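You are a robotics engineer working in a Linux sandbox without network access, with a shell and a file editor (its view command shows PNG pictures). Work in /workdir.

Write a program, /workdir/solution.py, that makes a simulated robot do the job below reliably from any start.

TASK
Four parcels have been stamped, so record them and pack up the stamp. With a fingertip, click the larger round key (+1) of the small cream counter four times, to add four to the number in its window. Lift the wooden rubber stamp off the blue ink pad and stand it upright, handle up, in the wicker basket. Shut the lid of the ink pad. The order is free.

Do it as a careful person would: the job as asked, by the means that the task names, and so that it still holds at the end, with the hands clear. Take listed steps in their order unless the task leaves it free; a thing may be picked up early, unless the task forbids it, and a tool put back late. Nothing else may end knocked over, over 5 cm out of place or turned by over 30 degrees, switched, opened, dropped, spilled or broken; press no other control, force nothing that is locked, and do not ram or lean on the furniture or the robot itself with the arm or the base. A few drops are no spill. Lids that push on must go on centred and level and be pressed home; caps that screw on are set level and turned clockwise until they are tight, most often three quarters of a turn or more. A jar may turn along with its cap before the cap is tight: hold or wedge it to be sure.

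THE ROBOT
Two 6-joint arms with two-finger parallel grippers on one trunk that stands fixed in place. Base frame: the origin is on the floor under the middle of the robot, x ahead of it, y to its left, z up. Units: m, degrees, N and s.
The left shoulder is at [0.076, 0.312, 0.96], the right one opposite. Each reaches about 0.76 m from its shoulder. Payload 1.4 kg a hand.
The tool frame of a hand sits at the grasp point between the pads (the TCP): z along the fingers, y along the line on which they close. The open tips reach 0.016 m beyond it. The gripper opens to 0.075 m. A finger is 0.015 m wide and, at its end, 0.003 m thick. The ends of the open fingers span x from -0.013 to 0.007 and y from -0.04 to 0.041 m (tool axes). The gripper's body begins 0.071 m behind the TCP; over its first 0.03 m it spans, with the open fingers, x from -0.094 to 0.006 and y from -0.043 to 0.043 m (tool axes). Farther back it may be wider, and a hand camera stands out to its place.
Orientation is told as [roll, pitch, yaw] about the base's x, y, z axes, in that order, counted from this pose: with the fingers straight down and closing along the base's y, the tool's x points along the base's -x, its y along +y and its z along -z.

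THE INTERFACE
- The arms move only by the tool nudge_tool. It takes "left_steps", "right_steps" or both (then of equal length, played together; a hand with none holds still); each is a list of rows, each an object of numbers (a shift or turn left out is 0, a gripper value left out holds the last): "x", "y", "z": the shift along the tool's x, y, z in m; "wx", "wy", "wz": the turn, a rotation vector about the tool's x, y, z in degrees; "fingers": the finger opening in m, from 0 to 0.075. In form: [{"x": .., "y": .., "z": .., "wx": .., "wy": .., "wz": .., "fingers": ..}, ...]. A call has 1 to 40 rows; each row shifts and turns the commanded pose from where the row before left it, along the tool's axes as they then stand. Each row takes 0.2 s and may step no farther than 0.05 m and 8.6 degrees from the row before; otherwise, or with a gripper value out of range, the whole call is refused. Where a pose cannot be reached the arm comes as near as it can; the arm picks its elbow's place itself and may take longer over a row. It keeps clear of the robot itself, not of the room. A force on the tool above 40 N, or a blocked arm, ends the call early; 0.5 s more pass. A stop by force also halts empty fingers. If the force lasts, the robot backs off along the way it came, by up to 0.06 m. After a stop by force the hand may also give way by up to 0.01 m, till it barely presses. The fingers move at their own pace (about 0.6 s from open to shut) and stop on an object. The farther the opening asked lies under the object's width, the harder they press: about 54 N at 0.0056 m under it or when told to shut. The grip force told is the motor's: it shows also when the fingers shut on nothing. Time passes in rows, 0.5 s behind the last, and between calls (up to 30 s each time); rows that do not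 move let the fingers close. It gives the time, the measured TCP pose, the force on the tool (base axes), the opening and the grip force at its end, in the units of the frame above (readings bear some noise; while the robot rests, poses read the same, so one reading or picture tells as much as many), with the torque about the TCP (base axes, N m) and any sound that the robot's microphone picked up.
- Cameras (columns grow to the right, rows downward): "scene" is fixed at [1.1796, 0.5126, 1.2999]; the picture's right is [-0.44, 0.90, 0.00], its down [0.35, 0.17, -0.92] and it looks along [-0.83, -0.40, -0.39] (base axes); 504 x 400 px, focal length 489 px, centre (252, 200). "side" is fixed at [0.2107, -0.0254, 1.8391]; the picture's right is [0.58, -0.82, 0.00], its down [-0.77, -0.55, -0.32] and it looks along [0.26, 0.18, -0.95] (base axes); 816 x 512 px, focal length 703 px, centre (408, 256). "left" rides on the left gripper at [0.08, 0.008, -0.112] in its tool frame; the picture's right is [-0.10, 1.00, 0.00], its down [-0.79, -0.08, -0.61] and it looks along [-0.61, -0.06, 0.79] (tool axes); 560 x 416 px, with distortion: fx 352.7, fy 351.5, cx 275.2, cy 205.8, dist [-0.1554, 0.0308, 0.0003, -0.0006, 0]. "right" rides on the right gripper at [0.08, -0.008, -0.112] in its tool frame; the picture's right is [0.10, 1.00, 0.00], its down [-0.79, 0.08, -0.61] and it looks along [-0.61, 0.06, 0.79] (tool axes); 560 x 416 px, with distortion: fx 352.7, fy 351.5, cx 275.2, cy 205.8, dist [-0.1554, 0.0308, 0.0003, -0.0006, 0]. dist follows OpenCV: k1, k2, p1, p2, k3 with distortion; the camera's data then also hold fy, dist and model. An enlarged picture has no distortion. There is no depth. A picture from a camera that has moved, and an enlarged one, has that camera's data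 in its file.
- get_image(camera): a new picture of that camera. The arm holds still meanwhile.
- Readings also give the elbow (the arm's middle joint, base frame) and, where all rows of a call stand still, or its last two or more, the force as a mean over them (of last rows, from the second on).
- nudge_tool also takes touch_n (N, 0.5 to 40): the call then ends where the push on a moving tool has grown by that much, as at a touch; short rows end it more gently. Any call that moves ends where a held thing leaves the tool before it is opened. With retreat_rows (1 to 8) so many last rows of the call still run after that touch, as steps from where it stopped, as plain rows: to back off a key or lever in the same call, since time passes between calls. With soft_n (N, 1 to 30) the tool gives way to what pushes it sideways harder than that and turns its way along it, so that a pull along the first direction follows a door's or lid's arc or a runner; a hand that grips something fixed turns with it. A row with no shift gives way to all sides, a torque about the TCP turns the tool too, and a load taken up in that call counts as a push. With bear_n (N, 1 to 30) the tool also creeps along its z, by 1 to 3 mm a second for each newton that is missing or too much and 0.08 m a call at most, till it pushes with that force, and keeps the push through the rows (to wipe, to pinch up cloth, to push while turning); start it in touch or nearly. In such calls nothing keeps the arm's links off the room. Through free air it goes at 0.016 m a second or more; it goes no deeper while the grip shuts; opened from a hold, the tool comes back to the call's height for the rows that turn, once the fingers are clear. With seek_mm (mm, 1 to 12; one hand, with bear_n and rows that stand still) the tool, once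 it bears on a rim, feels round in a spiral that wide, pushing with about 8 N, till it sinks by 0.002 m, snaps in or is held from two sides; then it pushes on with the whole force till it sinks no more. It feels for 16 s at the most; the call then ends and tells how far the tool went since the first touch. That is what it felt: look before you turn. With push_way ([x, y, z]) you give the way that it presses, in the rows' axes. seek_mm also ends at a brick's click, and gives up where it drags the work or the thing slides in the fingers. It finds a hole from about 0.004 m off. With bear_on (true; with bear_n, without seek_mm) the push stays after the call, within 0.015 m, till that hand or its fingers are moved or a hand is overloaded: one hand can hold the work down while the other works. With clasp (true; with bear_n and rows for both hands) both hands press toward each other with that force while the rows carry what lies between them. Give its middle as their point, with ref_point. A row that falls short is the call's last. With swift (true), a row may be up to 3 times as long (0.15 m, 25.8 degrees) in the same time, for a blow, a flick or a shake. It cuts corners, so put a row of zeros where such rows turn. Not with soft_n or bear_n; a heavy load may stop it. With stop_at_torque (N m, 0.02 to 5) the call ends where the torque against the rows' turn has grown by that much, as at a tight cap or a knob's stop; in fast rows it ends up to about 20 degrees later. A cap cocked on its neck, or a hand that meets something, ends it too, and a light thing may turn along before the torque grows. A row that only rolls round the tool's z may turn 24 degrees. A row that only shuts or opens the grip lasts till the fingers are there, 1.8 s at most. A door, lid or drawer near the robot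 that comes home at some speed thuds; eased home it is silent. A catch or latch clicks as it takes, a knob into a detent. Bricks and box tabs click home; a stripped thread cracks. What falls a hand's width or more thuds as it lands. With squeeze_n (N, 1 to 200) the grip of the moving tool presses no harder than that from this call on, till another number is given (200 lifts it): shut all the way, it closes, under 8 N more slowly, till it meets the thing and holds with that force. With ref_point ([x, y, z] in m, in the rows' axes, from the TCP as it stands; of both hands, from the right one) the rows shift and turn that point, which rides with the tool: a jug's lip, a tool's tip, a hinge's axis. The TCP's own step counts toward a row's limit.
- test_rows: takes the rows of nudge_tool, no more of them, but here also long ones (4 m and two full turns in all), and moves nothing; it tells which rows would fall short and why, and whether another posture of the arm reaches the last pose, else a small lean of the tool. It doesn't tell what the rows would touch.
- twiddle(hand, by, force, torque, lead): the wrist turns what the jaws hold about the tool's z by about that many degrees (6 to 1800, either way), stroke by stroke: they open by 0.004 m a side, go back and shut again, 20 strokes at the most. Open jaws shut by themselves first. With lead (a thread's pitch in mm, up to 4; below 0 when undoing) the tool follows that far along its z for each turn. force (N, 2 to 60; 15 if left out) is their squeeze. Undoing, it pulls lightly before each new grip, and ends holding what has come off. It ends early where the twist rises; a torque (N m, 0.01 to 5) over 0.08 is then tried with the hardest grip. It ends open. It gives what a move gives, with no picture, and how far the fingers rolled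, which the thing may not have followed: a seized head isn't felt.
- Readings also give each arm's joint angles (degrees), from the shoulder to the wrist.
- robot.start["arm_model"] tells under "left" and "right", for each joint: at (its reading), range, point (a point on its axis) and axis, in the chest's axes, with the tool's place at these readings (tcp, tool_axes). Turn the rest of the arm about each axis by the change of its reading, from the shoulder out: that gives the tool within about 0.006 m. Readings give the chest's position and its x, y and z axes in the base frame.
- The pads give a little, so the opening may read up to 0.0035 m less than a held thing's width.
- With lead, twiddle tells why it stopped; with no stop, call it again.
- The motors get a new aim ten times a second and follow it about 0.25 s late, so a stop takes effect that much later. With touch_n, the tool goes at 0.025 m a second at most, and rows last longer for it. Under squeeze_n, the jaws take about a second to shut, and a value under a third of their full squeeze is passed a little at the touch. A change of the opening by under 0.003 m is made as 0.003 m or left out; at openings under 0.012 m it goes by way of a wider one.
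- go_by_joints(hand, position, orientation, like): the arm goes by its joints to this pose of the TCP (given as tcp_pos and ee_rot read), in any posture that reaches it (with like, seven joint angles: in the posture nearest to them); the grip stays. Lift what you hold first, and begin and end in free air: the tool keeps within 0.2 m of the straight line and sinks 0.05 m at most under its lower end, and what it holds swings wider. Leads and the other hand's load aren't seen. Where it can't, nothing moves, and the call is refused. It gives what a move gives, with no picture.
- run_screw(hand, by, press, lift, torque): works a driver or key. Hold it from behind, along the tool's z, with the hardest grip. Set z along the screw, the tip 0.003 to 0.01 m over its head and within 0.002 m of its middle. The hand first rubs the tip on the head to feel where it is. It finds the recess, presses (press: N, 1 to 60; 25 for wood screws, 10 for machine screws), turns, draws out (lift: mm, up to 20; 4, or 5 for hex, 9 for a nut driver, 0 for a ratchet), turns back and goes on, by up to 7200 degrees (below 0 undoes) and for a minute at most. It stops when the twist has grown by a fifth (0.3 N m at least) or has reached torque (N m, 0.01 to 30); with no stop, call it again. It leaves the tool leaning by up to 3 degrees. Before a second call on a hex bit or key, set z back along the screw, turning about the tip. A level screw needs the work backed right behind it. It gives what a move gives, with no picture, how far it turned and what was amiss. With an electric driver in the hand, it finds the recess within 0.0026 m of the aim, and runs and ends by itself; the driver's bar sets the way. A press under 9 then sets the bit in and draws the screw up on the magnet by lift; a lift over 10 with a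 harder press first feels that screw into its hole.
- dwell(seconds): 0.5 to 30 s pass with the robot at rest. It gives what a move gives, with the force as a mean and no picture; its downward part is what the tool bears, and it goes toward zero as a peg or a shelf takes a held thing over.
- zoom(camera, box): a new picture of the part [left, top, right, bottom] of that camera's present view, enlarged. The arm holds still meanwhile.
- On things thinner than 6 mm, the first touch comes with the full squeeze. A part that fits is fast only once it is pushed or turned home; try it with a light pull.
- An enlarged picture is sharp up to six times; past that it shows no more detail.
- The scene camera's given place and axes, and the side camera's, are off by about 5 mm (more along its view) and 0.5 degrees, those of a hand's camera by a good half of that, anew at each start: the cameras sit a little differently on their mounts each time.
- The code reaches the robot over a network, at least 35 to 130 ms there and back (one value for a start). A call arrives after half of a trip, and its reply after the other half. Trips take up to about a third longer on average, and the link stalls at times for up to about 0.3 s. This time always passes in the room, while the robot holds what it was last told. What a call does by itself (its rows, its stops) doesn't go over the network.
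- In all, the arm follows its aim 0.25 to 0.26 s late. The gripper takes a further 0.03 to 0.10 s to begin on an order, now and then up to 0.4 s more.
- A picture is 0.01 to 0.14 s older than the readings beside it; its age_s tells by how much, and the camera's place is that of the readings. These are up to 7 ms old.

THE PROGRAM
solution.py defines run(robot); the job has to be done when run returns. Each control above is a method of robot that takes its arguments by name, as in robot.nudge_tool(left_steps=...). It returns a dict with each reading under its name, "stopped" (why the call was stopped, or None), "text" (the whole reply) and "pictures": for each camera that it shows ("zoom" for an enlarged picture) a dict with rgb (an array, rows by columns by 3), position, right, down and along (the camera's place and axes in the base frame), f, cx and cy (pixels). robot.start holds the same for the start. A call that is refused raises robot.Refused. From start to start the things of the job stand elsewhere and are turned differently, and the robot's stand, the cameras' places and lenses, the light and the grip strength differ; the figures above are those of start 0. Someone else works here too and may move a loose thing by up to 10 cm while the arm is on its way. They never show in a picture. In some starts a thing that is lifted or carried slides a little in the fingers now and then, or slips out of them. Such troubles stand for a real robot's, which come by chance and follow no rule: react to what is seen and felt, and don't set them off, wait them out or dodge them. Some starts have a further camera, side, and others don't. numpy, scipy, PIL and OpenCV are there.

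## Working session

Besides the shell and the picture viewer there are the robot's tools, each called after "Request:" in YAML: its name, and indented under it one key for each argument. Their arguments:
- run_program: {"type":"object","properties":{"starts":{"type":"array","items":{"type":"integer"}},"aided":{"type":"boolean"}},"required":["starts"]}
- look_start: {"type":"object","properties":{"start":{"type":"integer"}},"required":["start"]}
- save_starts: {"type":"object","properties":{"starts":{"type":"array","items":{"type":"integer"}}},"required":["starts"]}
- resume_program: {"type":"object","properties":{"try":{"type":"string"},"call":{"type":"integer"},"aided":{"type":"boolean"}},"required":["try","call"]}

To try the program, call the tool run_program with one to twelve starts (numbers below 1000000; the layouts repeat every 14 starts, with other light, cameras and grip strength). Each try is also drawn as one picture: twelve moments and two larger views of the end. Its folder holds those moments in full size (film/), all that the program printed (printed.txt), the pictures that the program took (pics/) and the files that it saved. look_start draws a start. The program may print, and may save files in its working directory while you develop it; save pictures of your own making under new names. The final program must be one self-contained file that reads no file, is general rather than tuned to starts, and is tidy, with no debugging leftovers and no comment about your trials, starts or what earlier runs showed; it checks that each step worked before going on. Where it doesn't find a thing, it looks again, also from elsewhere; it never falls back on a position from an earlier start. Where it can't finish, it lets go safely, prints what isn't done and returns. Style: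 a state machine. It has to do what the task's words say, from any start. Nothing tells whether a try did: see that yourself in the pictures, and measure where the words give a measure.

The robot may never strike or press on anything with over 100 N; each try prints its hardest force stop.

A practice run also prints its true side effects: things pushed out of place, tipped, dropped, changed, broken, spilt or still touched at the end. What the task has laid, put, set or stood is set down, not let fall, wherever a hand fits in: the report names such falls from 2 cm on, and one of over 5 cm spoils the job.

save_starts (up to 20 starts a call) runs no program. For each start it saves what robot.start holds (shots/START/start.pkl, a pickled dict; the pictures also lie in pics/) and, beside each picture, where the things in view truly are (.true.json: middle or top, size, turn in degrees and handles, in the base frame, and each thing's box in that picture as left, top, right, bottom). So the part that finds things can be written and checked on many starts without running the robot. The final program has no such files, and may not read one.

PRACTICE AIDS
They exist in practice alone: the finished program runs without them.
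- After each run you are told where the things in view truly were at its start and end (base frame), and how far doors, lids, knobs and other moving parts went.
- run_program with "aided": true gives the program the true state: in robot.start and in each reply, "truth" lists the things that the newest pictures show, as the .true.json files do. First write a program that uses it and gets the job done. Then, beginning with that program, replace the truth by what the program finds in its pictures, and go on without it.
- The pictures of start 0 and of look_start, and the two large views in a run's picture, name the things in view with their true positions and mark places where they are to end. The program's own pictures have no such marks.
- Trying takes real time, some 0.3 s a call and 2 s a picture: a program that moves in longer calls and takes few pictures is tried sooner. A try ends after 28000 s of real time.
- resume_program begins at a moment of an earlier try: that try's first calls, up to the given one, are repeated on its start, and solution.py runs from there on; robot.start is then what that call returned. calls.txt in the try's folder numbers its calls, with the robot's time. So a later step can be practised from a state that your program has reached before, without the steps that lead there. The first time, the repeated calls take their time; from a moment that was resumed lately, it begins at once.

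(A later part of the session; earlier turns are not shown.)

```bash
cd /workdir; cat src/f_read.py src/g_plan.py
```

```text
# ---------------------------------------------------------------- reading the counter

DIGIT_PITCH = 0.0096
DIGIT_FACES = """
..+###+.. ...+++... ..+###+.. ..+###+.. .....+++. .+++++++. ..++##+.. +++++++++ ..+###+.. ..+###+..
.+##+##+. .+####... .+##+##+. .###+##+. ....+##+. .###++++. .+##+##+. +#######+ .##+++##. .###+##+.
.##+..##. .#++##... +##...##+ +##...##+ ...+###+. .##...... .##+..++. ......##+ +##...##+ +##..+##.
+##...##+ .+..##... .++...##+ ......##+ ...#++#+. .##...... +##...... .....+#+. +##...##+ +#+...##+
+##...+#+ ....##... .....+##. .....+##. ..+#.+#+. .##++++.. +#+.+++.. .....##.. .+#+.+##. +#+...+#+
+##...+#+ ....##... .....##+. ...+##+.. .+#+.+#+. +######+. +######+. ....+#+.. ..#####.. +##+.+##+
+##...+#+ ....##... ...+##+.. ...++##+. .#+..+#+. .+++.+##+ +##+.+##+ ...+##... .+#+++#+. .+##+###+
+##...+#+ ....##... ..+##+... ......##+ +#+..+#+. ......+#+ +##...+#+ ...+#+... +##...+#+ ..+++++#+
.##...##+ ....##... .+##+.... .+....+#+ ######### ......+#+ +##...+#+ ...##.... +#+...+#+ ......+#+
.##+..##. ....##... .##+..... +##...##+ +++++###+ +#+...##+ .##+..##+ ..+##.... +##...+#+ .++..+##.
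.+##+##+. .+++##+++ +#######+ .##++###+ .....+#+. .###+###. .+##++##. ..+#+.... .##+++##+ .##++##+.
..+###+.. .+######+ +#######+ .++####+. .....+#+. .++###++. ..+###++. ..+#+.... .++####+. .++###+..
""".split()
DIGITS = [cv2.resize(np.float32([[".+#".index(mark) for mark in row] for row in DIGIT_FACES[digit::10]]),
                     (36, 48), interpolation=cv2.INTER_CUBIC) for digit in range(10)]


def read_digit(view, counter, place):
    """The digit so many places to the right of the window's middle, or None if it is not clear."""
    down, right = (np.mgrid[-32:32, -24:24] + 0.5) / 4000
    points = counter.out(WINDOW - np.dstack([down, right + place * DIGIT_PITCH, 0 * down]))
    ink = -sample(view.rgb.mean(axis=2), view.project(points))
    matches = np.array([cv2.matchTemplate(ink, face, cv2.TM_CCOEFF_NORMED).max() for face in DIGITS])
    second, best = np.sort(matches)[-2:]
    return int(matches.argmax()) if best > 0.8 and best - second > 0.03 else None


def read_number(view, counter):
    digits = [read_digit(view, counter, place) for place in (-1, 0, 1)]
    return None if None in digits else 100 * digits[0] + 10 * digits[1] + digits[2]


# ---------------------------------------------------------------- planning

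GRIP_OPENING, TIP_OPENING = 0.058, 0.046
CARRY_HEIGHT = TABLE + 0.2       # of the tool, for the hanging stamp to clear the basket's rim
LID_UPRIGHT, LID_TIPPED = 78.0, 60.0


def backed(pose, distance):
    return pose.shifted(-distance * pose.R[:, 2])


def carried_balls(hold):
    return np.column_stack([hold.out(STAMP_BALLS[:, :3]), STAMP_BALLS[:, 3]])


def plan_set_down(arm, room, hold, spots):
    """The tool pose that stands the held stamp on the one of the spots with most room, and that room."""
    ahead = -hold.inverse().R[:, 0]
    natural = arm.heading(spots[0]) - np.degrees(np.arctan2(ahead[1], ahead[0]))
    choices = [(spot, twist) for spot in spots for twist in (0, -15, 15, -30, 30)]
    poses = [Pose(spot, turn("z", natural + twist)) @ hold.inverse() for spot, twist in choices]
    bodies = (hand_balls(GRIP_OPENING), ["stamp"]), (carried_balls(hold), ["stamp", "table"])
    space = np.min([room.clearance([pose.shifted(UP * rise) for pose in poses], *body)
                    for rise in (0, 0.03, 0.06) for body in bodies], axis=0)
    space[~arm.reaches(poses, 28.0)] = -1.0
    costs = [0.05 * np.linalg.norm(spot - spots[0]) + 1e-4 * abs(twist) for spot, twist in choices]
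    best = np.argmax(np.minimum(space, 0.035) - costs)
    return poses[best], space[best]


def basket_spots(basket):
    return basket.out(grid((0, -0.015, 0.015, -0.03, 0.03), (0, -0.01, 0.01), [BASKET_FLOOR]))


def plan_grip(arm, room):
    """A pose with the fingers round the stamp's knob from which the stamp can be stood in the basket."""
    knob, choices = room.stamp.out(KNOB), []
    for tilt in range(15, 55, 5):
        twists = np.array([0, -8, 8, -16, 16, -25, 25, -35, 35, -45, 45])
        poses = [holding(leaning(tilt, arm.heading(knob) + twist), GRIP, knob) for twist in twists]
        space = room.clearance(poses, hand_balls(GRIP_OPENING), ["stamp"])
        space[~arm.reaches(poses, 30.0)] = -1.0
        best = np.argmax(np.minimum(space, 0.015) - 1e-4 * np.abs(twists))
        _, space_there = plan_set_down(arm, room, poses[best].inverse() @ room.stamp, basket_spots(room.basket))
        choices.append((min(space[best], 0.8 * space_there, 0.012), -tilt, poses[best]))
        if choices[-1][0] >= 0.012:
            break
    space, _, pose = max(choices, key=lambda choice: choice[:2])
    if space < 0:
        raise Trouble("there is no way for the hand from the stamp to the basket")
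    return pose


def plan_righting(arm, room, hold, spots):
    """The tool pose that sets the held stamp on one of the spots as upright as it can, and the room for the hand."""
    choices = grid(range(len(spots)), np.arange(0, 41, 10), np.arange(0, 360, 15))
    poses = []
    for spot, lean, yaw in choices:
        tool = turn("z", yaw) @ hold.R.T @ turn("y", -np.sign(hold.R[0, 2]) * lean)
        poses.append(room.resting(Pose(spots[int(spot)], tool @ hold.R)) @ hold.inverse())
    above = [pose.shifted(0.03 * UP) for pose in poses]
    space = np.min([room.clearance(poses, hand_balls(GRIP_OPENING), ["stamp"]),
                    room.clearance(above, carried_balls(hold), ["stamp"])], axis=0)
    space[~(arm.reaches(poses, 28.0) & arm.reaches(above, 28.0))] = -1.0
    best = np.argmax(np.minimum(space, 0.015) - choices[:, :2] @ [0.002, 4e-4])
    return poses[best], space[best]


def righting_spots(room, found_at):
    """The pad and the basket, and where the stamp was found unless something is close by."""
    free = room.distance(found_at[None], ["stamp", "table"])[0] > 0.04
    return [room.pad.p, room.basket.p] + [found_at] * bool(free)


def plan_rescue(arm, room):
    """A pose with the fingertips round the knob of a fallen stamp from which it can be stood up."""
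    turns = [room.stamp.R @ leaning(*angles) for angles in grid(np.arange(-110, 111, 10), np.arange(0, 360, 10))]
    poses = [holding(R, TIP_GRIP, room.stamp.out(KNOB)) for R in turns if R[2, 2] < -0.5]
    space = np.min([room.clearance([backed(pose, back) for pose in poses], hand_balls(TIP_OPENING), ["stamp"])
                    for back in (0, 0.025)], axis=0)
    space[~arm.reaches(poses, 25.0)] = -1.0
    along = np.array([-pose.R[:, 2] @ room.stamp.R[:, 2] for pose in poses])
    spots = righting_spots(room, room.stamp.out(KNOB))
    for best in np.argsort(-np.minimum(space, 0.008) - 0.008 * along)[:12]:
        if space[best] > -0.01 and plan_righting(arm, room, poses[best].inverse() @ room.stamp, spots)[1] > 0.003:
            return poses[best]
    raise Trouble("there is no way for the hand to stand the fallen stamp up")


def lid_stroke(room, tilt, yaw, across):
    """Poses that bring the shut fingers down behind the lid and then move it, and the angle at which they leave it.

    An upright lid shoves the pad away when it is borne down upon, so it is only tipped forward, in a rising stroke.
    """
    R = leaning(tilt, yaw)

    def touching(angle, depth):
        lid = room.pad @ lid_frame(angle)
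        if angle > 90 - tilt:
            return holding(R, TIP + [0.003, 0, -depth], lid.out([LID_LENGTH, across, -LID_THICK]))
        return holding(R, TIP, lid.out([LID_LENGTH - depth, across, -LID_THICK]))

    if room.lid > LID_UPRIGHT:
        end, depths, away = LID_TIPPED, (0.028, 0.012), room.pad.R[:, 0] / np.cos(np.radians(tilt))
    else:
        end, depths, away = 0.0, (0.018, 0.018), -(room.pad @ lid_frame(room.lid)).R[:, 2]
    stroke = [touching(*contact) for contact in zip(np.linspace(room.lid, end, 8), np.linspace(*depths, 8))]
    behind = stroke[0].shifted(0.015 * away)
    return [backed(behind, 0.035).shifted(0.02 * UP), behind] + stroke, end


def plan_lid(arms, room):
    """The arm, and the tilt, yaw and place along the hinge for its stroke, that need the least lean of the fingers."""
    choices = itertools.product(range(15, 65, 5), arms, (0, -0.02, 0.02, -0.035, 0.035), (0, -15, 15))
    for tilt, arm, across, twist in choices:
        way = tilt, arm.heading(room.pad.out(HINGE + [0, across, 0])) + twist, across
        path, _ = lid_stroke(room, *way)
        space = room.clearance(path, hand_balls(0), ["pad", "lid"]).min()
        if space > 0.012 and arm.reaches(path[:3] + path[-1:], 33.0).all():
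            return arm, way
    raise Trouble("there is no way for a hand round the lid")
```

```bash
cd /workdir; cat src/h_job.py
```

```text
# ---------------------------------------------------------------- the job

CLICKS = 4
LID_SHUT = 4.0                   # a lid that is fitted at less than this angle is shut
KEY_STEP = 0.0015                # quicker steps set the finger swinging, and the key counts twice
OVER_KEY = 0.085                 # from this high the camera sees the window past the fingers


class State(Enum):
    SURVEY = auto()
    FIND_PAD = auto()
    FIND_BASKET = auto()
    FIND_STAMP = auto()
    GRIP_STAMP = auto()
    RIGHT_STAMP = auto()
    CARRY_STAMP = auto()
    SET_STAMP = auto()
    CHECK_STAMP = auto()
    GIVE_UP_STAMP = auto()
    CHECK_LID = auto()
    SHUT_LID = auto()
    FIND_COUNTER = auto()
    READ_COUNTER = auto()
    CLICK_KEY = auto()
    PARK = auto()
    DONE = auto()


class Job:
    """What is known of the room and the hands, and one method for each state, which gives the next state."""

    def __init__(self, robot):
        self.robot = robot
        self.arms = [Arm(robot, side) for side in ("left", "right")]
        self.lens = None                 # the last whole view of the hand at work
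        self.room = Room()
        self.confirmed = set()           # the things that a hand's camera has seen
        self.hold = None                 # the stamp in the tool frame while it is held
        self.taken_at = None             # the tool's pose when it gripped the stamp
        self.fallen = False              # whether it was not standing then
        self.slipped = False             # whether it has last left the fingers without being set down
        self.first_number = None         # in the counter's window
        self.added = 0
        self.stamp_packed = self.lid_shut = False

    # ---- moving

    def nearest_arm(self, *places):
        return min(self.arms, key=lambda arm: max(np.linalg.norm((place - arm.points[0])[:2]) for place in places))

    def use(self, arm):
        """Go on with this arm, unless the one at work holds the stamp."""
        if arm is not self.arm and self.hold is None:
            self.rest()
            self.arm = arm

    def rest(self):
        side = np.sign(self.arm.points[0, 1])
        self.travel(Pose(np.array([0.28, side * 0.38, TABLE + 0.25]), leaning(15, side * 15)))

    def travel(self, goal, fingers=None):
        """Take the hand to the goal through free air, over the things where they are in the way."""
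        arm = self.arm
        balls = hand_balls(max(arm.gap, fingers or 0))
        balls = balls if self.hold is None else np.vstack([balls, carried_balls(self.hold)])
        needed = min(0.03, *self.room.clearance([arm.aim, goal], balls)) - 0.003
        path = arm.swing(arm.aim, goal)
        if self.room.clearance(path, balls).min() < needed:
            stops = [arm.aim, self.raised(arm.aim), self.raised(goal), goal]
            path = [pose for a, b in zip(stops, stops[1:]) for pose in arm.swing(a, b)]
        arm.follow(path, fingers=fingers)

    def raised(self, pose):
        return pose if pose.p[2] >= CARRY_HEIGHT else self.arm.moved_to(pose, np.append(pose.p[:2], CARRY_HEIGHT))

    # ---- looking

    def glance(self, pictures):
        """Note where the fixed cameras show the things that no hand has seen."""
        views = [View.of(pictures[camera]) for camera in ("scene", "side") if camera in pictures]
        for name in ("counter", "pad", "basket"):
            if name not in self.confirmed:
                seen = best_of([seen for view in views for seen in FINDERS[name](view, self.room).anywhere()], 0.45)
                if seen:
                    setattr(self.room, name, seen.pose)

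    def look(self, box=None):
        """A picture from the hand at work, or an enlarged part of it."""
        arm = self.arm
        if box is None:
            picture = self.robot.get_image(camera=arm.side)["pictures"][arm.side]
        else:
            picture = self.robot.zoom(camera=arm.side, box=box)["pictures"]["zoom"]
        arm.pose = camera_of(picture) @ arm.given_mount.inverse() @ arm.error
        view = View.of(picture).riding(arm, self.hold)
        if box is None:
            self.lens = view
            if arm.gap > OPEN - 0.001 and arm.mount_support < 0.85:
                align_camera(view)
        return view.riding(arm, self.hold)

    def look_closer(self, point, radius):
        """An enlarged picture of what lies within the radius of the point."""
        view = self.lens.riding(self.arm)
        half = np.minimum(radius * view.scale(point) / view.size[1], 0.5) * view.size
        middle = np.clip(view.project(point), half, view.size - half)
        return self.look([int(edge) for edge in (*(middle - half), *(middle + half))])

    def note(self, name, seen):
        """Take over a hand's sighting of a thing, and what it shows of the hand's own pose."""
        if seen:
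            setattr(self.room, name, seen.pose)
            self.room.lid = seen.lid
            self.confirmed.add(name)
            if name != "basket":
                self.arm.correct(seen.error.inverse() @ self.arm.pose)
        return seen is not None

    def finder(self, name, view):
        return FINDERS[name](view.riding(self.arm, self.hold), self.room)

    def measure(self, name, view):
        """Find the thing in the view, near its last place or else anywhere."""
        return self.note(name, self.finder(name, view).find(getattr(self.room, name)))

    def remeasure(self, name, view, enough):
        """Fit the thing once more; it has to be where it was."""
        before = getattr(self.room, name)
        if not self.note(name, best_of(self.finder(name, view).near(before), enough)):
            raise Trouble(f"the {name} is not where it was")
        if np.linalg.norm(getattr(self.room, name).p - before.p) > 0.025:
            raise Trouble(f"the {name} has moved")

    def middle(self, name):
        return getattr(self.room, name).out(FINDERS[name].middle)

    def face(self, place, viewpoint):
        """A view with the place at this point of the tool frame, or farther up the picture to see past a held stamp."""
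        unaligned = self.hold is None and self.arm.mount_support < 0.7
        pose = self.arm.pointing(viewpoint if self.hold is None else viewpoint * UP, place)
        self.travel(pose, OPEN if unaligned else None)
        return self.look()

    def inspect(self, name):
        """Look at the thing from close by until it is where the look was aimed. Gives that view, or None."""
        for _ in range(3):
            aimed = self.middle(name)
            view = self.face(aimed, FINDERS[name].viewpoint)
            if not self.measure(name, view):
                break
            if np.linalg.norm(self.middle(name) - aimed) < 0.03:
                return view
        return None

    def likely_places(self, name):
        """Where the thing was, where the fixed cameras show it now, and then all along the table."""
        places = grid((0.42, 0.56), np.arange(-0.55, 0.4, 0.18), [TABLE + 0.04])
        if getattr(self.room, name):
            yield self.middle(name)
        self.rest()
        self.confirmed.discard(name)
        self.glance({camera: self.robot.get_image(camera=camera)["pictures"][camera]
                     for camera in ("scene", "side") if camera in self.robot.start["pictures"]})
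        if getattr(self.room, name):
            yield self.middle(name)
            places = sorted(places, key=lambda place: np.linalg.norm(place - self.middle(name)))
        yield from places

    def examine(self, name, *others):
        """Measure the thing with the hand that is nearest to it and to the others, searching for it if need be."""
        def nearest_arm(place):
            return self.nearest_arm(place, *(self.middle(other) for other in others if getattr(self.room, other)))

        def inspected():
            self.use(nearest_arm(self.middle(name)))
            return self.inspect(name)

        view = inspected() if name in self.confirmed else None
        places = self.likely_places(name)
        while view is None:
            place = next(places, None)
            if place is None:
                raise Missing(f"the {name} is nowhere to be seen")
            self.use(nearest_arm(place))
            if self.arm.reaches([holding(leaning(45, self.arm.heading(place)), WIDE * UP, place)], 35.0)[0]:
                view = inspected() if self.measure(name, self.face(place, WIDE)) else None
        return view

    # ---- the stamp

    def survey(self):
        self.glance(self.robot.start["pictures"])
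        for self.arm in self.arms:
            self.rest()
        return State.FIND_PAD

    def find_pad(self):
        self.examine("pad", "basket")
        return State.FIND_BASKET

    def find_basket(self):
        self.examine("basket", "pad")
        if self.hold is None:
            return State.FIND_STAMP
        return State.RIGHT_STAMP if self.fallen else State.CARRY_STAMP

    def find_stamp(self):
        view, room = self.examine("pad", "basket"), self.room
        room.stamp = room.stamp or room.standing(room.pad.p, room.pad.yaw)
        on_pad = self.measure("stamp", view) and room.ground(room.stamp.p)[0] == "pad"
        return State.GRIP_STAMP if on_pad else State.CHECK_STAMP

    def grip_stamp(self):
        arm, room = self.arm, self.room
        self.fallen = room.stamp.tilt > FALLEN
        plan, point, opening = (plan_rescue, TIP_GRIP, TIP_OPENING) if self.fallen else (plan_grip, GRIP, GRIP_OPENING)
        grip = plan(arm, room)
        self.travel(arm.moved_to(grip, backed(grip, 0.05).p), opening)
        for _ in range(4):
            hidden = [Trouble] * (room.ground(room.stamp.p)[0] == "basket")    # its wall may be in the camera's way
            with contextlib.suppress(*hidden):
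                self.remeasure("stamp", self.look(), 0.6)
            grip = holding(grip.R, point, room.stamp.out(KNOB))
            if np.linalg.norm(arm.pose.out(point) - room.stamp.out(KNOB)) < 0.003:
                break
            arm.settle(grip, step=0.012)
        arm.set_fingers(0.0, squeeze_n=30)
        if abs(arm.gap - 2 * KNOB_RADIUS) > 0.006:
            raise Trouble("the fingers have not shut on the stamp's knob")
        self.taken_at, self.hold, room.stamp = arm.pose, arm.pose.inverse() @ room.stamp, None
        arm.follow([arm.moved_to(grip, grip.p + 0.04 * UP), self.raised(grip)], step=0.015)
        self.check_hold(self.look())
        return State.RIGHT_STAMP if self.fallen else State.CARRY_STAMP

    def right_stamp(self):
        """Stand a stamp that was picked up fallen where the hand has room, to be gripped anew if need be."""
        down, space = plan_righting(self.arm, self.room, self.hold, righting_spots(self.room, self.taken_at.p))
        if space < 0:
            raise Trouble("there is no room to stand the stamp up")
        self.travel(down.shifted(0.05 * UP))
        self.arm.settle(down.shifted(0.02 * UP), within=0.003)
        self.put_down(down)
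        return State.CHECK_STAMP

    def check_hold(self, view):
        """Measure how the stamp sits in the fingers."""
        if self.arm.gap < KNOB_RADIUS / 2:
            raise Trouble("the stamp has slipped out")
        self.hold = StampFinder(view.riding(self.arm), self.room).in_hand(self.hold) or self.hold

    def plan_in_basket(self):
        pose, space = plan_set_down(self.arm, self.room, self.hold, basket_spots(self.room.basket))
        if space < 0:
            raise Trouble("there is no room for the hand in the basket")
        return pose

    def carry_stamp(self):
        """Bring the stamp to where the fingers point into the basket, and see that the basket is still there."""
        down = self.plan_in_basket()
        self.travel(self.arm.moved_to(down, backed(down, (down.p[2] - CARRY_HEIGHT) / down.R[2, 2]).p))
        view = self.look()
        self.check_hold(view)
        self.remeasure("basket", view, 0.62)
        return State.SET_STAMP

    def set_stamp(self):
        arm = self.arm
        down = self.plan_in_basket()
        arm.follow([self.raised(down), arm.moved_to(down, down.p + 0.07 * UP)], step=0.02)
        arm.settle(down.shifted(0.02 * UP), within=0.003)
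        self.put_down(down)
        return State.CHECK_STAMP

    def put_down(self, down):
        """Lower the stamp until it stands, let go of it and draw the hand back."""
        arm = self.arm
        arm.follow(arm.ahead([down.shifted(0.004 * UP)]), step=0.004)
        arm.bear_down(0.004)
        stamp = down @ self.hold
        if stamp.tilt > FALLEN:
            back = (stamp.p - stamp.out(KNOB)) * [1, 1, 0]
            arm.go(arm.aim.shifted(back), step=0.004, squeeze_n=10)
            down = down.shifted(back)
        arm.set_fingers(GRIP_OPENING)
        self.part_with_stamp(slipped=False)
        clear = arm.moved_to(down, backed(down, 0.035).p + 0.005 * UP)
        arm.follow([clear, self.raised(clear)], step=0.02)

    def part_with_stamp(self, slipped):
        """Take note that the stamp has left the fingers; it is expected beneath them."""
        stamp, self.hold, self.slipped = self.arm.pose @ self.hold, None, slipped
        self.room.stamp = self.room.standing(stamp.p, stamp.yaw)

    def peer_into_basket(self):
        """Look for the stamp from straight above, where the basket's walls hide nothing. Gives that view, or None."""
        for side in (1, -1):
            with contextlib.suppress(Trouble):
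                self.travel(self.arm.overhead(OVERHEAD, self.room.basket.p + 0.02 * UP, side))
                view = self.look()
                if self.measure("basket", view) and self.measure("stamp", view):
                    return view
        return None

    def check_stamp(self):
        """Find the stamp, wherever it is; it is packed if it has been stood upright and the basket is round it."""
        room = self.room
        view = self.inspect("stamp") or self.peer_into_basket() or self.examine("stamp", "basket")
        if not self.measure("basket", view):
            self.examine("basket", "stamp")
        self.stamp_packed = room.stamp.tilt < FALLEN and room.ground(room.stamp.p)[0] == "basket"
        return State.CHECK_LID if self.stamp_packed and not self.slipped else State.GRIP_STAMP

    def give_up_stamp(self):
        """Stand a held stamp where it was taken from. The lid is shut all the same, unless something is on the ink."""
        if self.hold is not None:
            self.travel(self.taken_at.shifted(0.04 * UP))
            self.put_down(self.taken_at)
        return State.CHECK_LID if self.finder("pad", self.examine("pad")).is_bare() else State.FIND_COUNTER

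    # ---- the lid

    def check_lid(self):
        self.examine("pad")
        self.lid_shut = self.room.lid < LID_SHUT
        return State.FIND_COUNTER if self.lid_shut else State.SHUT_LID

    def shut_lid(self):
        room = self.room
        arm, way = plan_lid(sorted(self.arms, key=lambda arm: arm is not self.arm), room)
        if arm is not self.arm:
            self.use(arm)
            if not self.inspect("pad"):
                raise Trouble("the pad has moved")
            arm, way = plan_lid([arm], room)
        arm.set_fingers(0.0, squeeze_n=20)
        self.travel(lid_stroke(room, *way)[0][0])
        self.remeasure("pad", self.look(), 0.7)
        (above, behind, *stroke), end = lid_stroke(room, *way)
        arm.settle(above, within=0.004)
        arm.settle(behind, within=0.003, step=0.012)
        arm.follow(arm.ahead(stroke), step=0.005)
        room.lid = end
        if end < LID_SHUT:
            arm.bear_down(0.012)
        arm.go(arm.moved_to(stroke[-1], stroke[-1].p + 0.05 * UP))
        return State.CHECK_LID

    # ---- the counter

    def over_key(self, height):
        """The pose with the fingertip so high over the key."""
        key = self.room.counter.out(KEY)
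        return holding(self.arm.pointing(TIP, key + OVER_KEY * UP, 13, 25.0).R, TIP, key + height * UP)

    def look_at_counter(self):
        view = self.look_closer(self.middle("counter"), 0.055)
        self.remeasure("counter", view, 0.7)
        return view.riding(self.arm)

    def find_counter(self):
        self.examine("counter")
        self.arm.set_fingers(0.0, squeeze_n=20)
        self.travel(self.over_key(OVER_KEY))
        return State.READ_COUNTER

    def read_counter(self):
        """The window tells how much has been added, unless it is unreadable or far off the clicks that were heard."""
        for _ in range(3):
            number = read_number(self.look_at_counter(), self.room.counter)
            if number is not None:
                if self.first_number is None or abs(number - self.first_number - self.added) > 1:
                    self.first_number = number - self.added
                self.added = number - self.first_number
                break
            self.arm.go(self.arm.moved_to(self.arm.aim, self.arm.aim.p + 0.015 * UP))
        return State.CLICK_KEY if self.added < CLICKS else State.PARK

    def click_key(self):
        """Ease the key down until it clicks and a little farther, then leave it in one quick lift."""
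        arm = self.arm
        for _ in range(4):
            arm.settle(self.over_key(0.018), within=0.002, step=0.015)
            self.look_at_counter()
            if np.linalg.norm((arm.pose.out(TIP) - self.room.counter.out(KEY))[:2]) < 0.003:
                break
        else:
            raise Trouble("the fingertip does not come to rest over the key")
        arm.follow(arm.ahead([self.over_key(0.004)]), step=KEY_STEP)
        for _ in range(10):
            if "click" in arm.heard:
                break
            arm.go(arm.aim.shifted(-KEY_STEP * UP))
        self.added += "click" in arm.heard
        deeper = [arm.aim.shifted(-steps * KEY_STEP * UP) for steps in (1, 2, 2)]
        arm.follow(deeper + [deeper[-1].shifted(0.048 * UP), self.over_key(OVER_KEY)], step=0.049)
        return State.READ_COUNTER

    def park(self):
        self.rest()
        return State.DONE

    # ---- getting out of trouble

    def back_off(self):
        """Draw the hand back from whatever it was at; it keeps the stamp only if it holds it well."""
        arm = self.arm
        arm.read(self.robot.dwell(seconds=1.0))
        if self.hold is not None and arm.gap < KNOB_RADIUS / 2:
            self.part_with_stamp(slipped=True)
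        if self.hold is None and 0.005 < arm.gap < GRIP_OPENING - 0.002:
            arm.set_fingers(GRIP_OPENING)
        if arm.pose.p[2] < CARRY_HEIGHT - 0.01:
            clear = arm.aim if self.hold is not None else arm.moved_to(arm.aim, backed(arm.aim, 0.03).p)
            arm.follow([clear, self.raised(clear)], step=0.02)

    def report(self):
        missing = [text for text, done in (
            ("the stamp does not stand in the basket", self.stamp_packed),
            ("the lid of the ink pad is not shut", self.lid_shut),
            (f"{self.added} instead of {CLICKS} have been added to the counter", self.added == CLICKS)) if not done]
        print("Not done: " + "; ".join(missing) + "." if missing else "Done.")


# For each state: how often it may be entered, where to go on after a trouble in it, and where when it is given up.
RULES = {
    State.SURVEY: (2, State.SURVEY, State.FIND_PAD),
    State.FIND_PAD: (3, State.FIND_PAD, State.FIND_COUNTER),
    State.FIND_BASKET: (12, State.FIND_BASKET, State.GIVE_UP_STAMP),
    State.FIND_STAMP: (8, State.FIND_STAMP, State.GIVE_UP_STAMP),
    State.GRIP_STAMP: (6, State.FIND_BASKET, State.GIVE_UP_STAMP),
    State.RIGHT_STAMP: (4, State.FIND_BASKET, State.GIVE_UP_STAMP),
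    State.CARRY_STAMP: (8, State.FIND_BASKET, State.GIVE_UP_STAMP),
    State.SET_STAMP: (5, State.FIND_BASKET, State.GIVE_UP_STAMP),
    State.CHECK_STAMP: (8, State.CHECK_STAMP, State.GIVE_UP_STAMP),
    State.GIVE_UP_STAMP: (3, State.GIVE_UP_STAMP, State.DONE),
    State.CHECK_LID: (9, State.CHECK_LID, State.FIND_COUNTER),
    State.SHUT_LID: (7, State.CHECK_LID, State.FIND_COUNTER),
    State.FIND_COUNTER: (6, State.FIND_COUNTER, State.PARK),
    State.READ_COUNTER: (20, State.FIND_COUNTER, State.PARK),
    State.CLICK_KEY: (12, State.FIND_COUNTER, State.PARK),
    State.PARK: (3, State.PARK, State.DONE),
}


def run(robot):
    job, state = Job(robot), State.SURVEY
    entered = dict.fromkeys(State, 0)
    mishaps = (Trouble, robot.Refused, ValueError, cv2.error)
    while state is not State.DONE:
        turns, after_trouble, given_up = RULES[state]
        entered[state] += 1
        if entered[state] > turns:
            state = given_up
            continue
        try:
            state = getattr(job, state.name.lower())()
        except mishaps as mishap:
            print(f"{state.name}: {mishap}")
            with contextlib.suppress(*mishaps):
                job.back_off()
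            state = given_up if isinstance(mishap, Missing) else after_trouble
    job.report()
```

```bash
cd /workdir; cat dev/trailer.py dev/fall_mode.py dev/fall.sh dev/ed.py dev/pics.py; cat dev/env.py
```

```text
# ======== dev trailer
import pickle as _pk, time as _time, traceback as _tb
_notes = open('notes.txt', 'w'); _LOG = []
np.set_printoptions(precision=1, suppress=True, linewidth=200)
def N(*a): print(*a, file=_notes, flush=True)
class _Proxy:
    def __init__(s, r): s._r = r; s.start = r.start; s.Refused = r.Refused; s.n = 0; s.T = {}; s.t = 0; s._truth(r.start); _LOG.append(('start', {}, r.start))
    def _truth(s, r):
        for o in r.get('truth', []) or []:
            if 'centre' in o and o['name'] in ('row key of the counter', 'ink pad', 'rubber stamp', 'work basket', 'lid of the ink pad'):
                old = s.T.get(o['name'])
                if old and (np.linalg.norm(np.subtract(o['centre'], old['centre'])) > .003 or abs(o.get('tilt', 0) - old.get('tilt', 0)) > 2): N('   TRUE', o['name'], o['centre'], o.get('yaw'), o.get('tilt'), o.get('now', ''))
                s.T[o['name']] = o
        r['T'] = dict(s.T)
    def __getattr__(s, k):
        def call(**kw):
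            r = getattr(s._r, k)(**kw); s.n += 1; s._truth(r); s.t = r.get('t', s.t)
            r2 = dict(r); r2['pictures'] = {c: dict(p, rgb=cv2.imencode('.png', p['rgb'])[1]) for c, p in (r.get('pictures') or {}).items()}
            _LOG.append((k, kw, r2))
            if r.get('stopped'): N('   STOP', s.n, r['stopped'])
            if r.get('heard'): N('   heard', s.n, r['heard'])
            return r
        return call
def _wrap(cls, name, after):
    f = getattr(cls, name)
    def g(s, *a, **k):
        r = f(s, *a, **k); after(s, r, *a, **k); return r
    setattr(cls, name, g)
_P = [None]
def _err(arm): return 'err %s %s' % ((arm.error.out(WRIST) - WRIST) * 1000, Rotation.from_matrix(arm.error.R).as_rotvec(degrees=True))
def _note(s, r, name, seen):
    if not seen: N(' ', _P[0].n, name, 'NOT SEEN', _sup[-6:])
    else: N(' ', _P[0].n, s.arm.side[0], name, 'sup %.2f' % seen.support, seen.pose.p * 1000, 'yaw %.0f' % seen.pose.yaw, 'tilt %.0f' % seen.pose.tilt if name == 'stamp' else '', 'lid %.1f' % seen.lid if name == 'pad' else '', _err(s.arm), 'tip-key %s' % ((s.arm.pose.out(TIP) - seen.pose.out(KEY)) * 1000) if name == 'counter' else 'grip-knob %s' % ((GRIP - s.arm.pose.into(seen.pose.out(KNOB))) * 1000) if name == 'stamp' else '')
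    _sup.clear()
_sup = []
_wrap(Job, 'note', _note)
_wrap(Finder, 'fit', lambda s, r, *a, **k: _sup.append(round(float(r.support), 2)))
_wrap(Job, 'check_hold', lambda s, r, v: N(' ', _P[0].n, 'hold knob', s.hold.out(KNOB) * 1000, 'axis', s.hold.R[:, 2] * 57.3, 'gap', s.arm.gap, 'sups', _sup[-3:]))
_wrap(StampFinder, 'in_hand', lambda s, r, h: r is None and N('   in_hand failed'))
_wrap(Job, 'glance', lambda s, r, p: N('  glance', *[(n, (getattr(s.room, n).p[:2] * 1000).round().tolist(), round(getattr(s.room, n).yaw)) for n in ('counter', 'pad', 'basket') if getattr(s.room, n)]))
def _state(name):
    f = getattr(Job, name)
    def g(s):
        N(name.upper(), 'call', _P[0].n, 't', _P[0].t, 'cpu %.1f' % _time.process_time())
        try: return f(s)
        except Trouble as e: N('  TROUBLE', e, _sup[-4:]); raise
    setattr(Job, name, g)
for _s in State:
    if hasattr(Job, _s.name.lower()): _state(_s.name.lower())
_run = run
def run(robot):
    _P[0] = _Proxy(robot)
    try: _run(_P[0])
    except Exception: N(_tb.format_exc()); print('CRASH', _tb.format_exc()[-300:])
    finally:
        N('END call', _P[0].n, 't', _P[0].t, 'cpu %.1f' % _time.process_time()); _pk.dump(_LOG, open('log.pkl', 'wb'))
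_rn = read_number
def read_number(view, counter):
    n = _rn(view, counter); N('   NUMBER', n); return n
_wrap(Job, 'plan_in_basket', lambda s, r: N('   spot', s.room.basket.into((r @ s.hold).p) * 1000, 'yaw %.0f' % (r @ s.hold).yaw, 'space %.0f' % (1000 * s.room.clearance([r], hand_balls(GRIP_OPENING), ['stamp'])[0])))
_pl = plan_lid
def plan_lid(arms, room):
    r = _pl(arms, room); N('   plan', r[0].side, np.array(r[1]) * [1, 1, 1000]); return r

# ---- dev: my own slips, several a try; only the stamp is dealt with
_J = []; _wrap(Job, 'survey', lambda s, r: _J.append(s))
_rng = np.random.default_rng()
_SLIP = [None]; _LEFT = [2]
def _arm_slip(s, r):
    if _LEFT[0] and r is State.CARRY_STAMP: _LEFT[0] -= 1; _SLIP[0] = int(_rng.integers(1, 16)); N('DROP ROW', _SLIP[0])
_wrap(Job, 'grip_stamp', _arm_slip)
def _nudge(s, **kw):
    job = _J[0] if _J else None; call = _Proxy.__getattr__(s, 'nudge_tool')
    if job and job.hold is not None and _SLIP[0] is not None and job.arm.gap > .02:
        key = job.arm.side + '_steps'; rows = kw[key]
        if _SLIP[0] < len(rows):
            k = _SLIP[0]; _SLIP[0] = None
            rows = rows[:k] + [dict(r, fingers=.042) for r in (rows[k:k + 2] + [{}] * 3)[:3]] + [{}] * 3 + [dict(fingers=0.0)]
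            r = call(**{key: rows}); r['stopped'] = 'slipped'; N('   SLIP at', np.array(r[job.arm.side + '_tcp_pos']) * 1000); return r
        _SLIP[0] -= len(rows)
    return call(**kw)
_Proxy.nudge_tool = _nudge
Job.check_lid = Job.find_counter = lambda s: State.PARK
_pr = plan_righting
def _rs(s, r): pass
_wrap(Job, 'grip_stamp', lambda s, r: N('   after_grip', r.name, 'psi %.0f' % np.degrees(np.arctan2(-s.hold.R[0, 2], -s.hold.R[2, 2]))))
_pd = Job.put_down
def _put(s, down): N('   put_down lean %.0f tool tilt %.0f yaw %.0f' % ((down @ s.hold).tilt, 180 - down.tilt, down.yaw)); _pd(s, down)
Job.put_down = _put
for d in runs/$1_*; do echo "== $d"; sed -n '/SLIP at/,$p' $d/notes.txt | grep -E "SLIP|TROUBLE|TRUE rubber|put_down|after_grip|stamp sup|stamp NOT|END|Error|in_hand" | sed -E 's/err \[[^]]*\] \[[^]]*\]//; s/ +/ /g; s/the right hand did not get there: //; s/rubber stamp//; s/NOT SEEN.*/-/' | cut -c1-120 | awk '/stamp -$/{n++; next} {if(n) print " (" n " x not seen)"; n=0; print}' | head -${2:-40}; done
def sub(f,a,b,n=1):
    f='src/'+[g for g in __import__('os').listdir('src') if g.startswith(f)][0]
    s=open(f).read(); assert s.count(a)>=1,(f,a); assert n!=1 or s.count(a)==1,(f,a,s.count(a)); open(f,'w').write(s.replace(a,b))
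def between(f,a,b,new):
    f='src/'+[g for g in __import__('os').listdir('src') if g.startswith(f)][0]
    s=open(f).read(); i=s.index(a); j=s.index(b,i); open(f,'w').write(s[:i]+new+s[j:])
# python3 dev/pics.py SCALE COLS run:call,call ...
exec(open('dev/env.py').read())
ims=[]
for a in sys.argv[3:]:
    d,cs=a.split(':'); L=load('runs/'+d)
    for i in map(int,cs.split(',')):
        for c,p in L[i][2]['pictures'].items(): ims.append(lab(p['rgb'],f'{d[4:]} {i}',float(sys.argv[1])*560/p['rgb'].shape[1]))
sheet(ims,int(sys.argv[2]),'tmp/s.png')
import sys,glob,time,json,pickle,os; sys.path.insert(0,'dev')
for f in sorted(glob.glob('src/*.py')): exec(compile(open(f).read(),f,'exec'))
from sheet import sheet,lab
from multiprocessing import Pool
cv2.setNumThreads(1)
np.set_printoptions(precision=2,suppress=True,linewidth=170)
def draw(im,view,parts,col=(0,255,0),merged=True,sc=1):
    w,n,_=outline_points(view,parts,merged,3)
    if len(w)==0: return
    for p in view.project(w@np.vstack(parts)): cv2.circle(im,tuple(int(v) for v in ((p+.5)*sc-.5)*16),10,col,-1,cv2.LINE_AA,4)
def truth(r):
    T=r['T']; o=T['ink pad']; pad=Pose.flat(*o['centre'][:2],o['yaw']+90)
    o=T['rubber stamp']; st=Pose.flat(*o['centre'][:2],o['yaw']+90,o['centre'][2]-.039)
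    o=T['work basket']; b=Pose.flat(*o['centre'][:2],o['yaw'])
    k=T['row key of the counter']['centre']; c=Pose.flat(k[0]+.018,k[1]-.008,0)
    return Room(c,pad,T['lid of the ink pad']['now'],st,b)
SHOTS=sorted(glob.glob('shots/*'),key=lambda d:int(d.split('/')[1]))
def shot(d):
    s=pickle.load(open(d+'/start.pkl','rb')); T={}
    for f in glob.glob(d+'/pics/*.true.json'):
        for o in json.load(open(f))['things']:
            if 'centre' in o: T[o['name']]=o
    s['T']=T; return s
def u8(v): return v.rgb.astype(np.uint8)
def load(d):
    L=pickle.load(open(d+'/log.pkl','rb'))
    for k,kw,r in L[1:]:
        for p in r['pictures'].values(): p['rgb']=cv2.imdecode(p['rgb'],1)
    return L
class Replay:
    class Refused(Exception): pass
    def __init__(s,L): s.L=L; s.start=L[0][2]; s.n=0
    def __getattr__(s,k):
        def call(**kw):
            s.n+=1; return s.L[s.n][2]
        return call
_LAY={}
def layout(start):
    k=start%14
    if k not in _LAY:
        T={}
        for d in SHOTS:
            if int(d.split('/')[1])%14==k:
                for f in glob.glob(d+'/pics/*.true.json'):
                    for o in json.load(open(f))['things']:
                        if 'centre' in o: T[o['name']]=o
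        _LAY[k]=truth({'T':T})
    return replace(_LAY[k])
def startof(d): return int(d.rstrip('/').split('start')[-1])
def handviews(d):
    """(call, view) for all plain hand pictures of a run, with uncorrected arms"""
    L=load(d); rb=Replay(L); arms={s:Arm(rb,s) for s in ('left','right')}; out=[]
    for i,(k,kw,r) in enumerate(L[1:],1):
        if 'left_tcp_pos' in r:
            for a in arms.values(): a.read(r)
        if k=='get_image' and kw['camera'] in arms:
            import copy
            a=arms[kw['camera']]; p=r['pictures'][a.side]; a.pose=camera_of(p)@a.given_mount.inverse()
            v=View.of(p).riding(a)
            if a.gap>OPEN-.001 and a.mount_support<.85: align_camera(v)
            out.append((i,v.riding(copy.copy(a))))
    return out
def true_stamp(o):
    c=np.array(o['centre']); a=unit(np.array(o['handles'][0])-c); t=np.radians(o.get('tilt',0))
    h=unit(a*[1,1,0]) if t>.1 else a*0; a=h*np.sin(t)+UP*np.cos(t)
    y=np.array([np.cos(np.radians(o['yaw'])),np.sin(np.radians(o['yaw'])),0]); y=unit(y-(y@a)*a)
    R=np.column_stack([np.cross(y,a),y,a]); return Pose(c-.039*a,R)
```

```bash
cd /workdir; cat runs/032_start9/notes.txt | cut -c1-200 | head -70; python3 dev/pics.py .9 3 032_start9:28,29,32 032_start3:98,101 2>&1 | tail -3
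```

```text
SURVEY call 0 t 0 cpu 0.9
  glance ('counter', [509.0, 152.0], 0) ('pad', [505.0, -17.0], 0) ('basket', [510.0, -256.0], -63)
FIND_PAD call 2 t 7.5 cpu 3.4
  4 r pad sup 0.96 [500.9 -12.9 780. ] yaw 1  lid 105.8 err [0.7 0.  2. ] [-0.6  3.1  0.2] 
  6 r pad sup 0.98 [501.8 -13.2 780. ] yaw 1  lid 104.8 err [1.3 0.  3.8] [-0.5  3.3  0.1] 
FIND_BASKET call 6 t 13.0 cpu 4.0
  8 r basket sup 0.85 [ 514.  -265.6  780. ] yaw -61   err [1.3 0.  3.8] [-0.5  3.3  0.1] 
  10 r basket sup 0.87 [ 517.  -266.6  780. ] yaw -60   err [1.3 0.  3.8] [-0.5  3.3  0.1] 
FIND_STAMP call 10 t 17.3 cpu 4.7
  12 r pad sup 0.98 [503.9 -13.1 780. ] yaw 1  lid 104.1 err [1.7 0.  4.9] [-0.2  2.8  0. ] 
  12 r stamp sup 0.94 [507.5 -12.  792. ] yaw 1 tilt 0  err [0.8 0.  2.3] [ 0.   2.5 -0. ] grip-knob [   6.5    0.7 -109.8]
GRIP_STAMP call 12 t 20.6 cpu 5.4
  14 r stamp sup 0.90 [508.7 -13.6 792. ] yaw 0 tilt 0  err [0.6 0.  1.8] [-0.   2.6  0. ] grip-knob [  1.5   1.4 -55.6]
  16 r stamp sup 0.92 [509.7 -12.  792. ] yaw 0 tilt 0  err [0.4 0.  1.1] [-0.3  2.2  0.1] grip-knob [ 0.3 -0.5 -1.7]
   TRUE rubber stamp [0.508, -0.021, 0.953] -90.0 7 
  19 hold knob [-3.7  1.3 -5.1] axis [-16.    1.1 -55. ] gap 0.0295 sups []
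DROP ROW 13
   after_grip CARRY_STAMP psi 16
CARRY_STAMP call 19 t 30.2 cpu 7.0
   spot [0. 0. 8.] yaw 2 space 31
   TRUE rubber stamp [0.512, -0.319, 0.811] 99.0 107 
   heard 20 thud
   SLIP at [ 498.6 -265.5  979.8]
  TROUBLE the right hand did not get there: slipped []
FIND_BASKET call 21 t 37.9 cpu 7.1
  23 r basket sup 0.91 [ 517.1 -264.8  780. ] yaw -60   err [0.4 0.  1.1] [-0.3  2.2  0.1] 
FIND_STAMP call 23 t 40.1 cpu 7.3
  25 r pad sup 1.00 [502.4 -13.7 780. ] yaw 1  lid 104.3 err [1.6 0.  4.5] [-0.3  3.4  0.1] 
  25 stamp NOT SEEN [0.33, 0.24, 0.28, 0.18, 0.27, 0.2]
CHECK_STAMP call 25 t 43.2 cpu 11.0
  27 stamp NOT SEEN [0.0, 0.0, 0.0, 0.39, 0.33, 0.27]
  29 r basket sup 0.85 [ 520.4 -271.3  780. ] yaw 121   err [1.6 0.  4.5] [-0.3  3.4  0.1] 
  29 stamp NOT SEEN [0.2, 0.24, 0.23, 0.18, 0.7, 0.72]
  32 r basket sup 0.78 [ 522. -260.  780.] yaw 122   err [1.6 0.  4.5] [-0.3  3.4  0.1] 
  32 stamp NOT SEEN [0.14, 0.08, 0.37, 0.17, 0.32, 0.08]
  34 stamp NOT SEEN [0.0, 0.31, 0.31, 0.25, 0.3, 0.39]
  36 stamp NOT SEEN [0.37, 0.15, 0.0, 0.26, 0.26, 0.19]
  glance ('counter', [509.0, 152.0], 0) ('pad', [502.0, -14.0], 1) ('basket', [522.0, -260.0], 122)
  41 stamp NOT SEEN [0.0, 0.37, 0.0, 0.44, 0.19, 0.39]
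  43 stamp NOT SEEN [0.0, 0.34, 0.3, 0.4, 0.24, 0.0]
  45 stamp NOT SEEN [0.31, 0.27, 0.27, 0.27, 0.26, 0.0]
  47 stamp NOT SEEN [0.31, 0.33, 0.61, 0.32, 0.56, 0.51]
  49 stamp NOT SEEN [0.0, 0.24, 0.34, 0.33, 0.21, 0.36]
  51 r stamp sup 0.65 [608.3  23.9 790.4] yaw -0 tilt 46  err [1.9 0.  5.4] [-0.4  3.7  0.1] grip-knob [ 160.    16.8 -251.6]
  53 stamp NOT SEEN [0.4, 0.46, 0.4, 0.42, 0.45, 0.44]
  55 stamp NOT SEEN [0.21, 0.55, 0.27, 0.31, 0.13, 0.25]
  57 stamp NOT SEEN [0.4, 0.37, 0.0, 0.0, 0.42, 0.17]
  59 stamp NOT SEEN [0.23, 0.33, 0.36, 0.0, 0.46, 0.28]
  61 stamp NOT SEEN [0.4, 0.32, 0.0, 0.18, 0.35, 0.47]
  63 stamp NOT SEEN [0.27, 0.31, 0.17, 0.22, 0.23, 0.13]
  66 stamp NOT SEEN [0.29, 0.29, 0.19, 0.0, 0.0, 0.19]
  68 l stamp sup 0.64 [321.2 506.8 791.7] yaw 179 tilt 68  err [-0.2 -0.  -0.7] [-0.2 -0.6  0. ] grip-knob [ -69.7 -176.5 -201.8]
  70 stamp NOT SEEN [0.33, 0.27, 0.49, 0.5, 0.48, 0.54]
  TROUBLE the stamp is nowhere to be seen []
GIVE_UP_STAMP call 72 t 193.3 cpu 78.5
  75 r pad sup 0.98 [503.8 -14.1 780. ] yaw 1  lid 104.0 err [1.8 0.  5.1] [-0.2  3.   0.1] 
PARK call 75 t 199.9 cpu 78.8
END call 76 t 205.1 cpu 78.9
```

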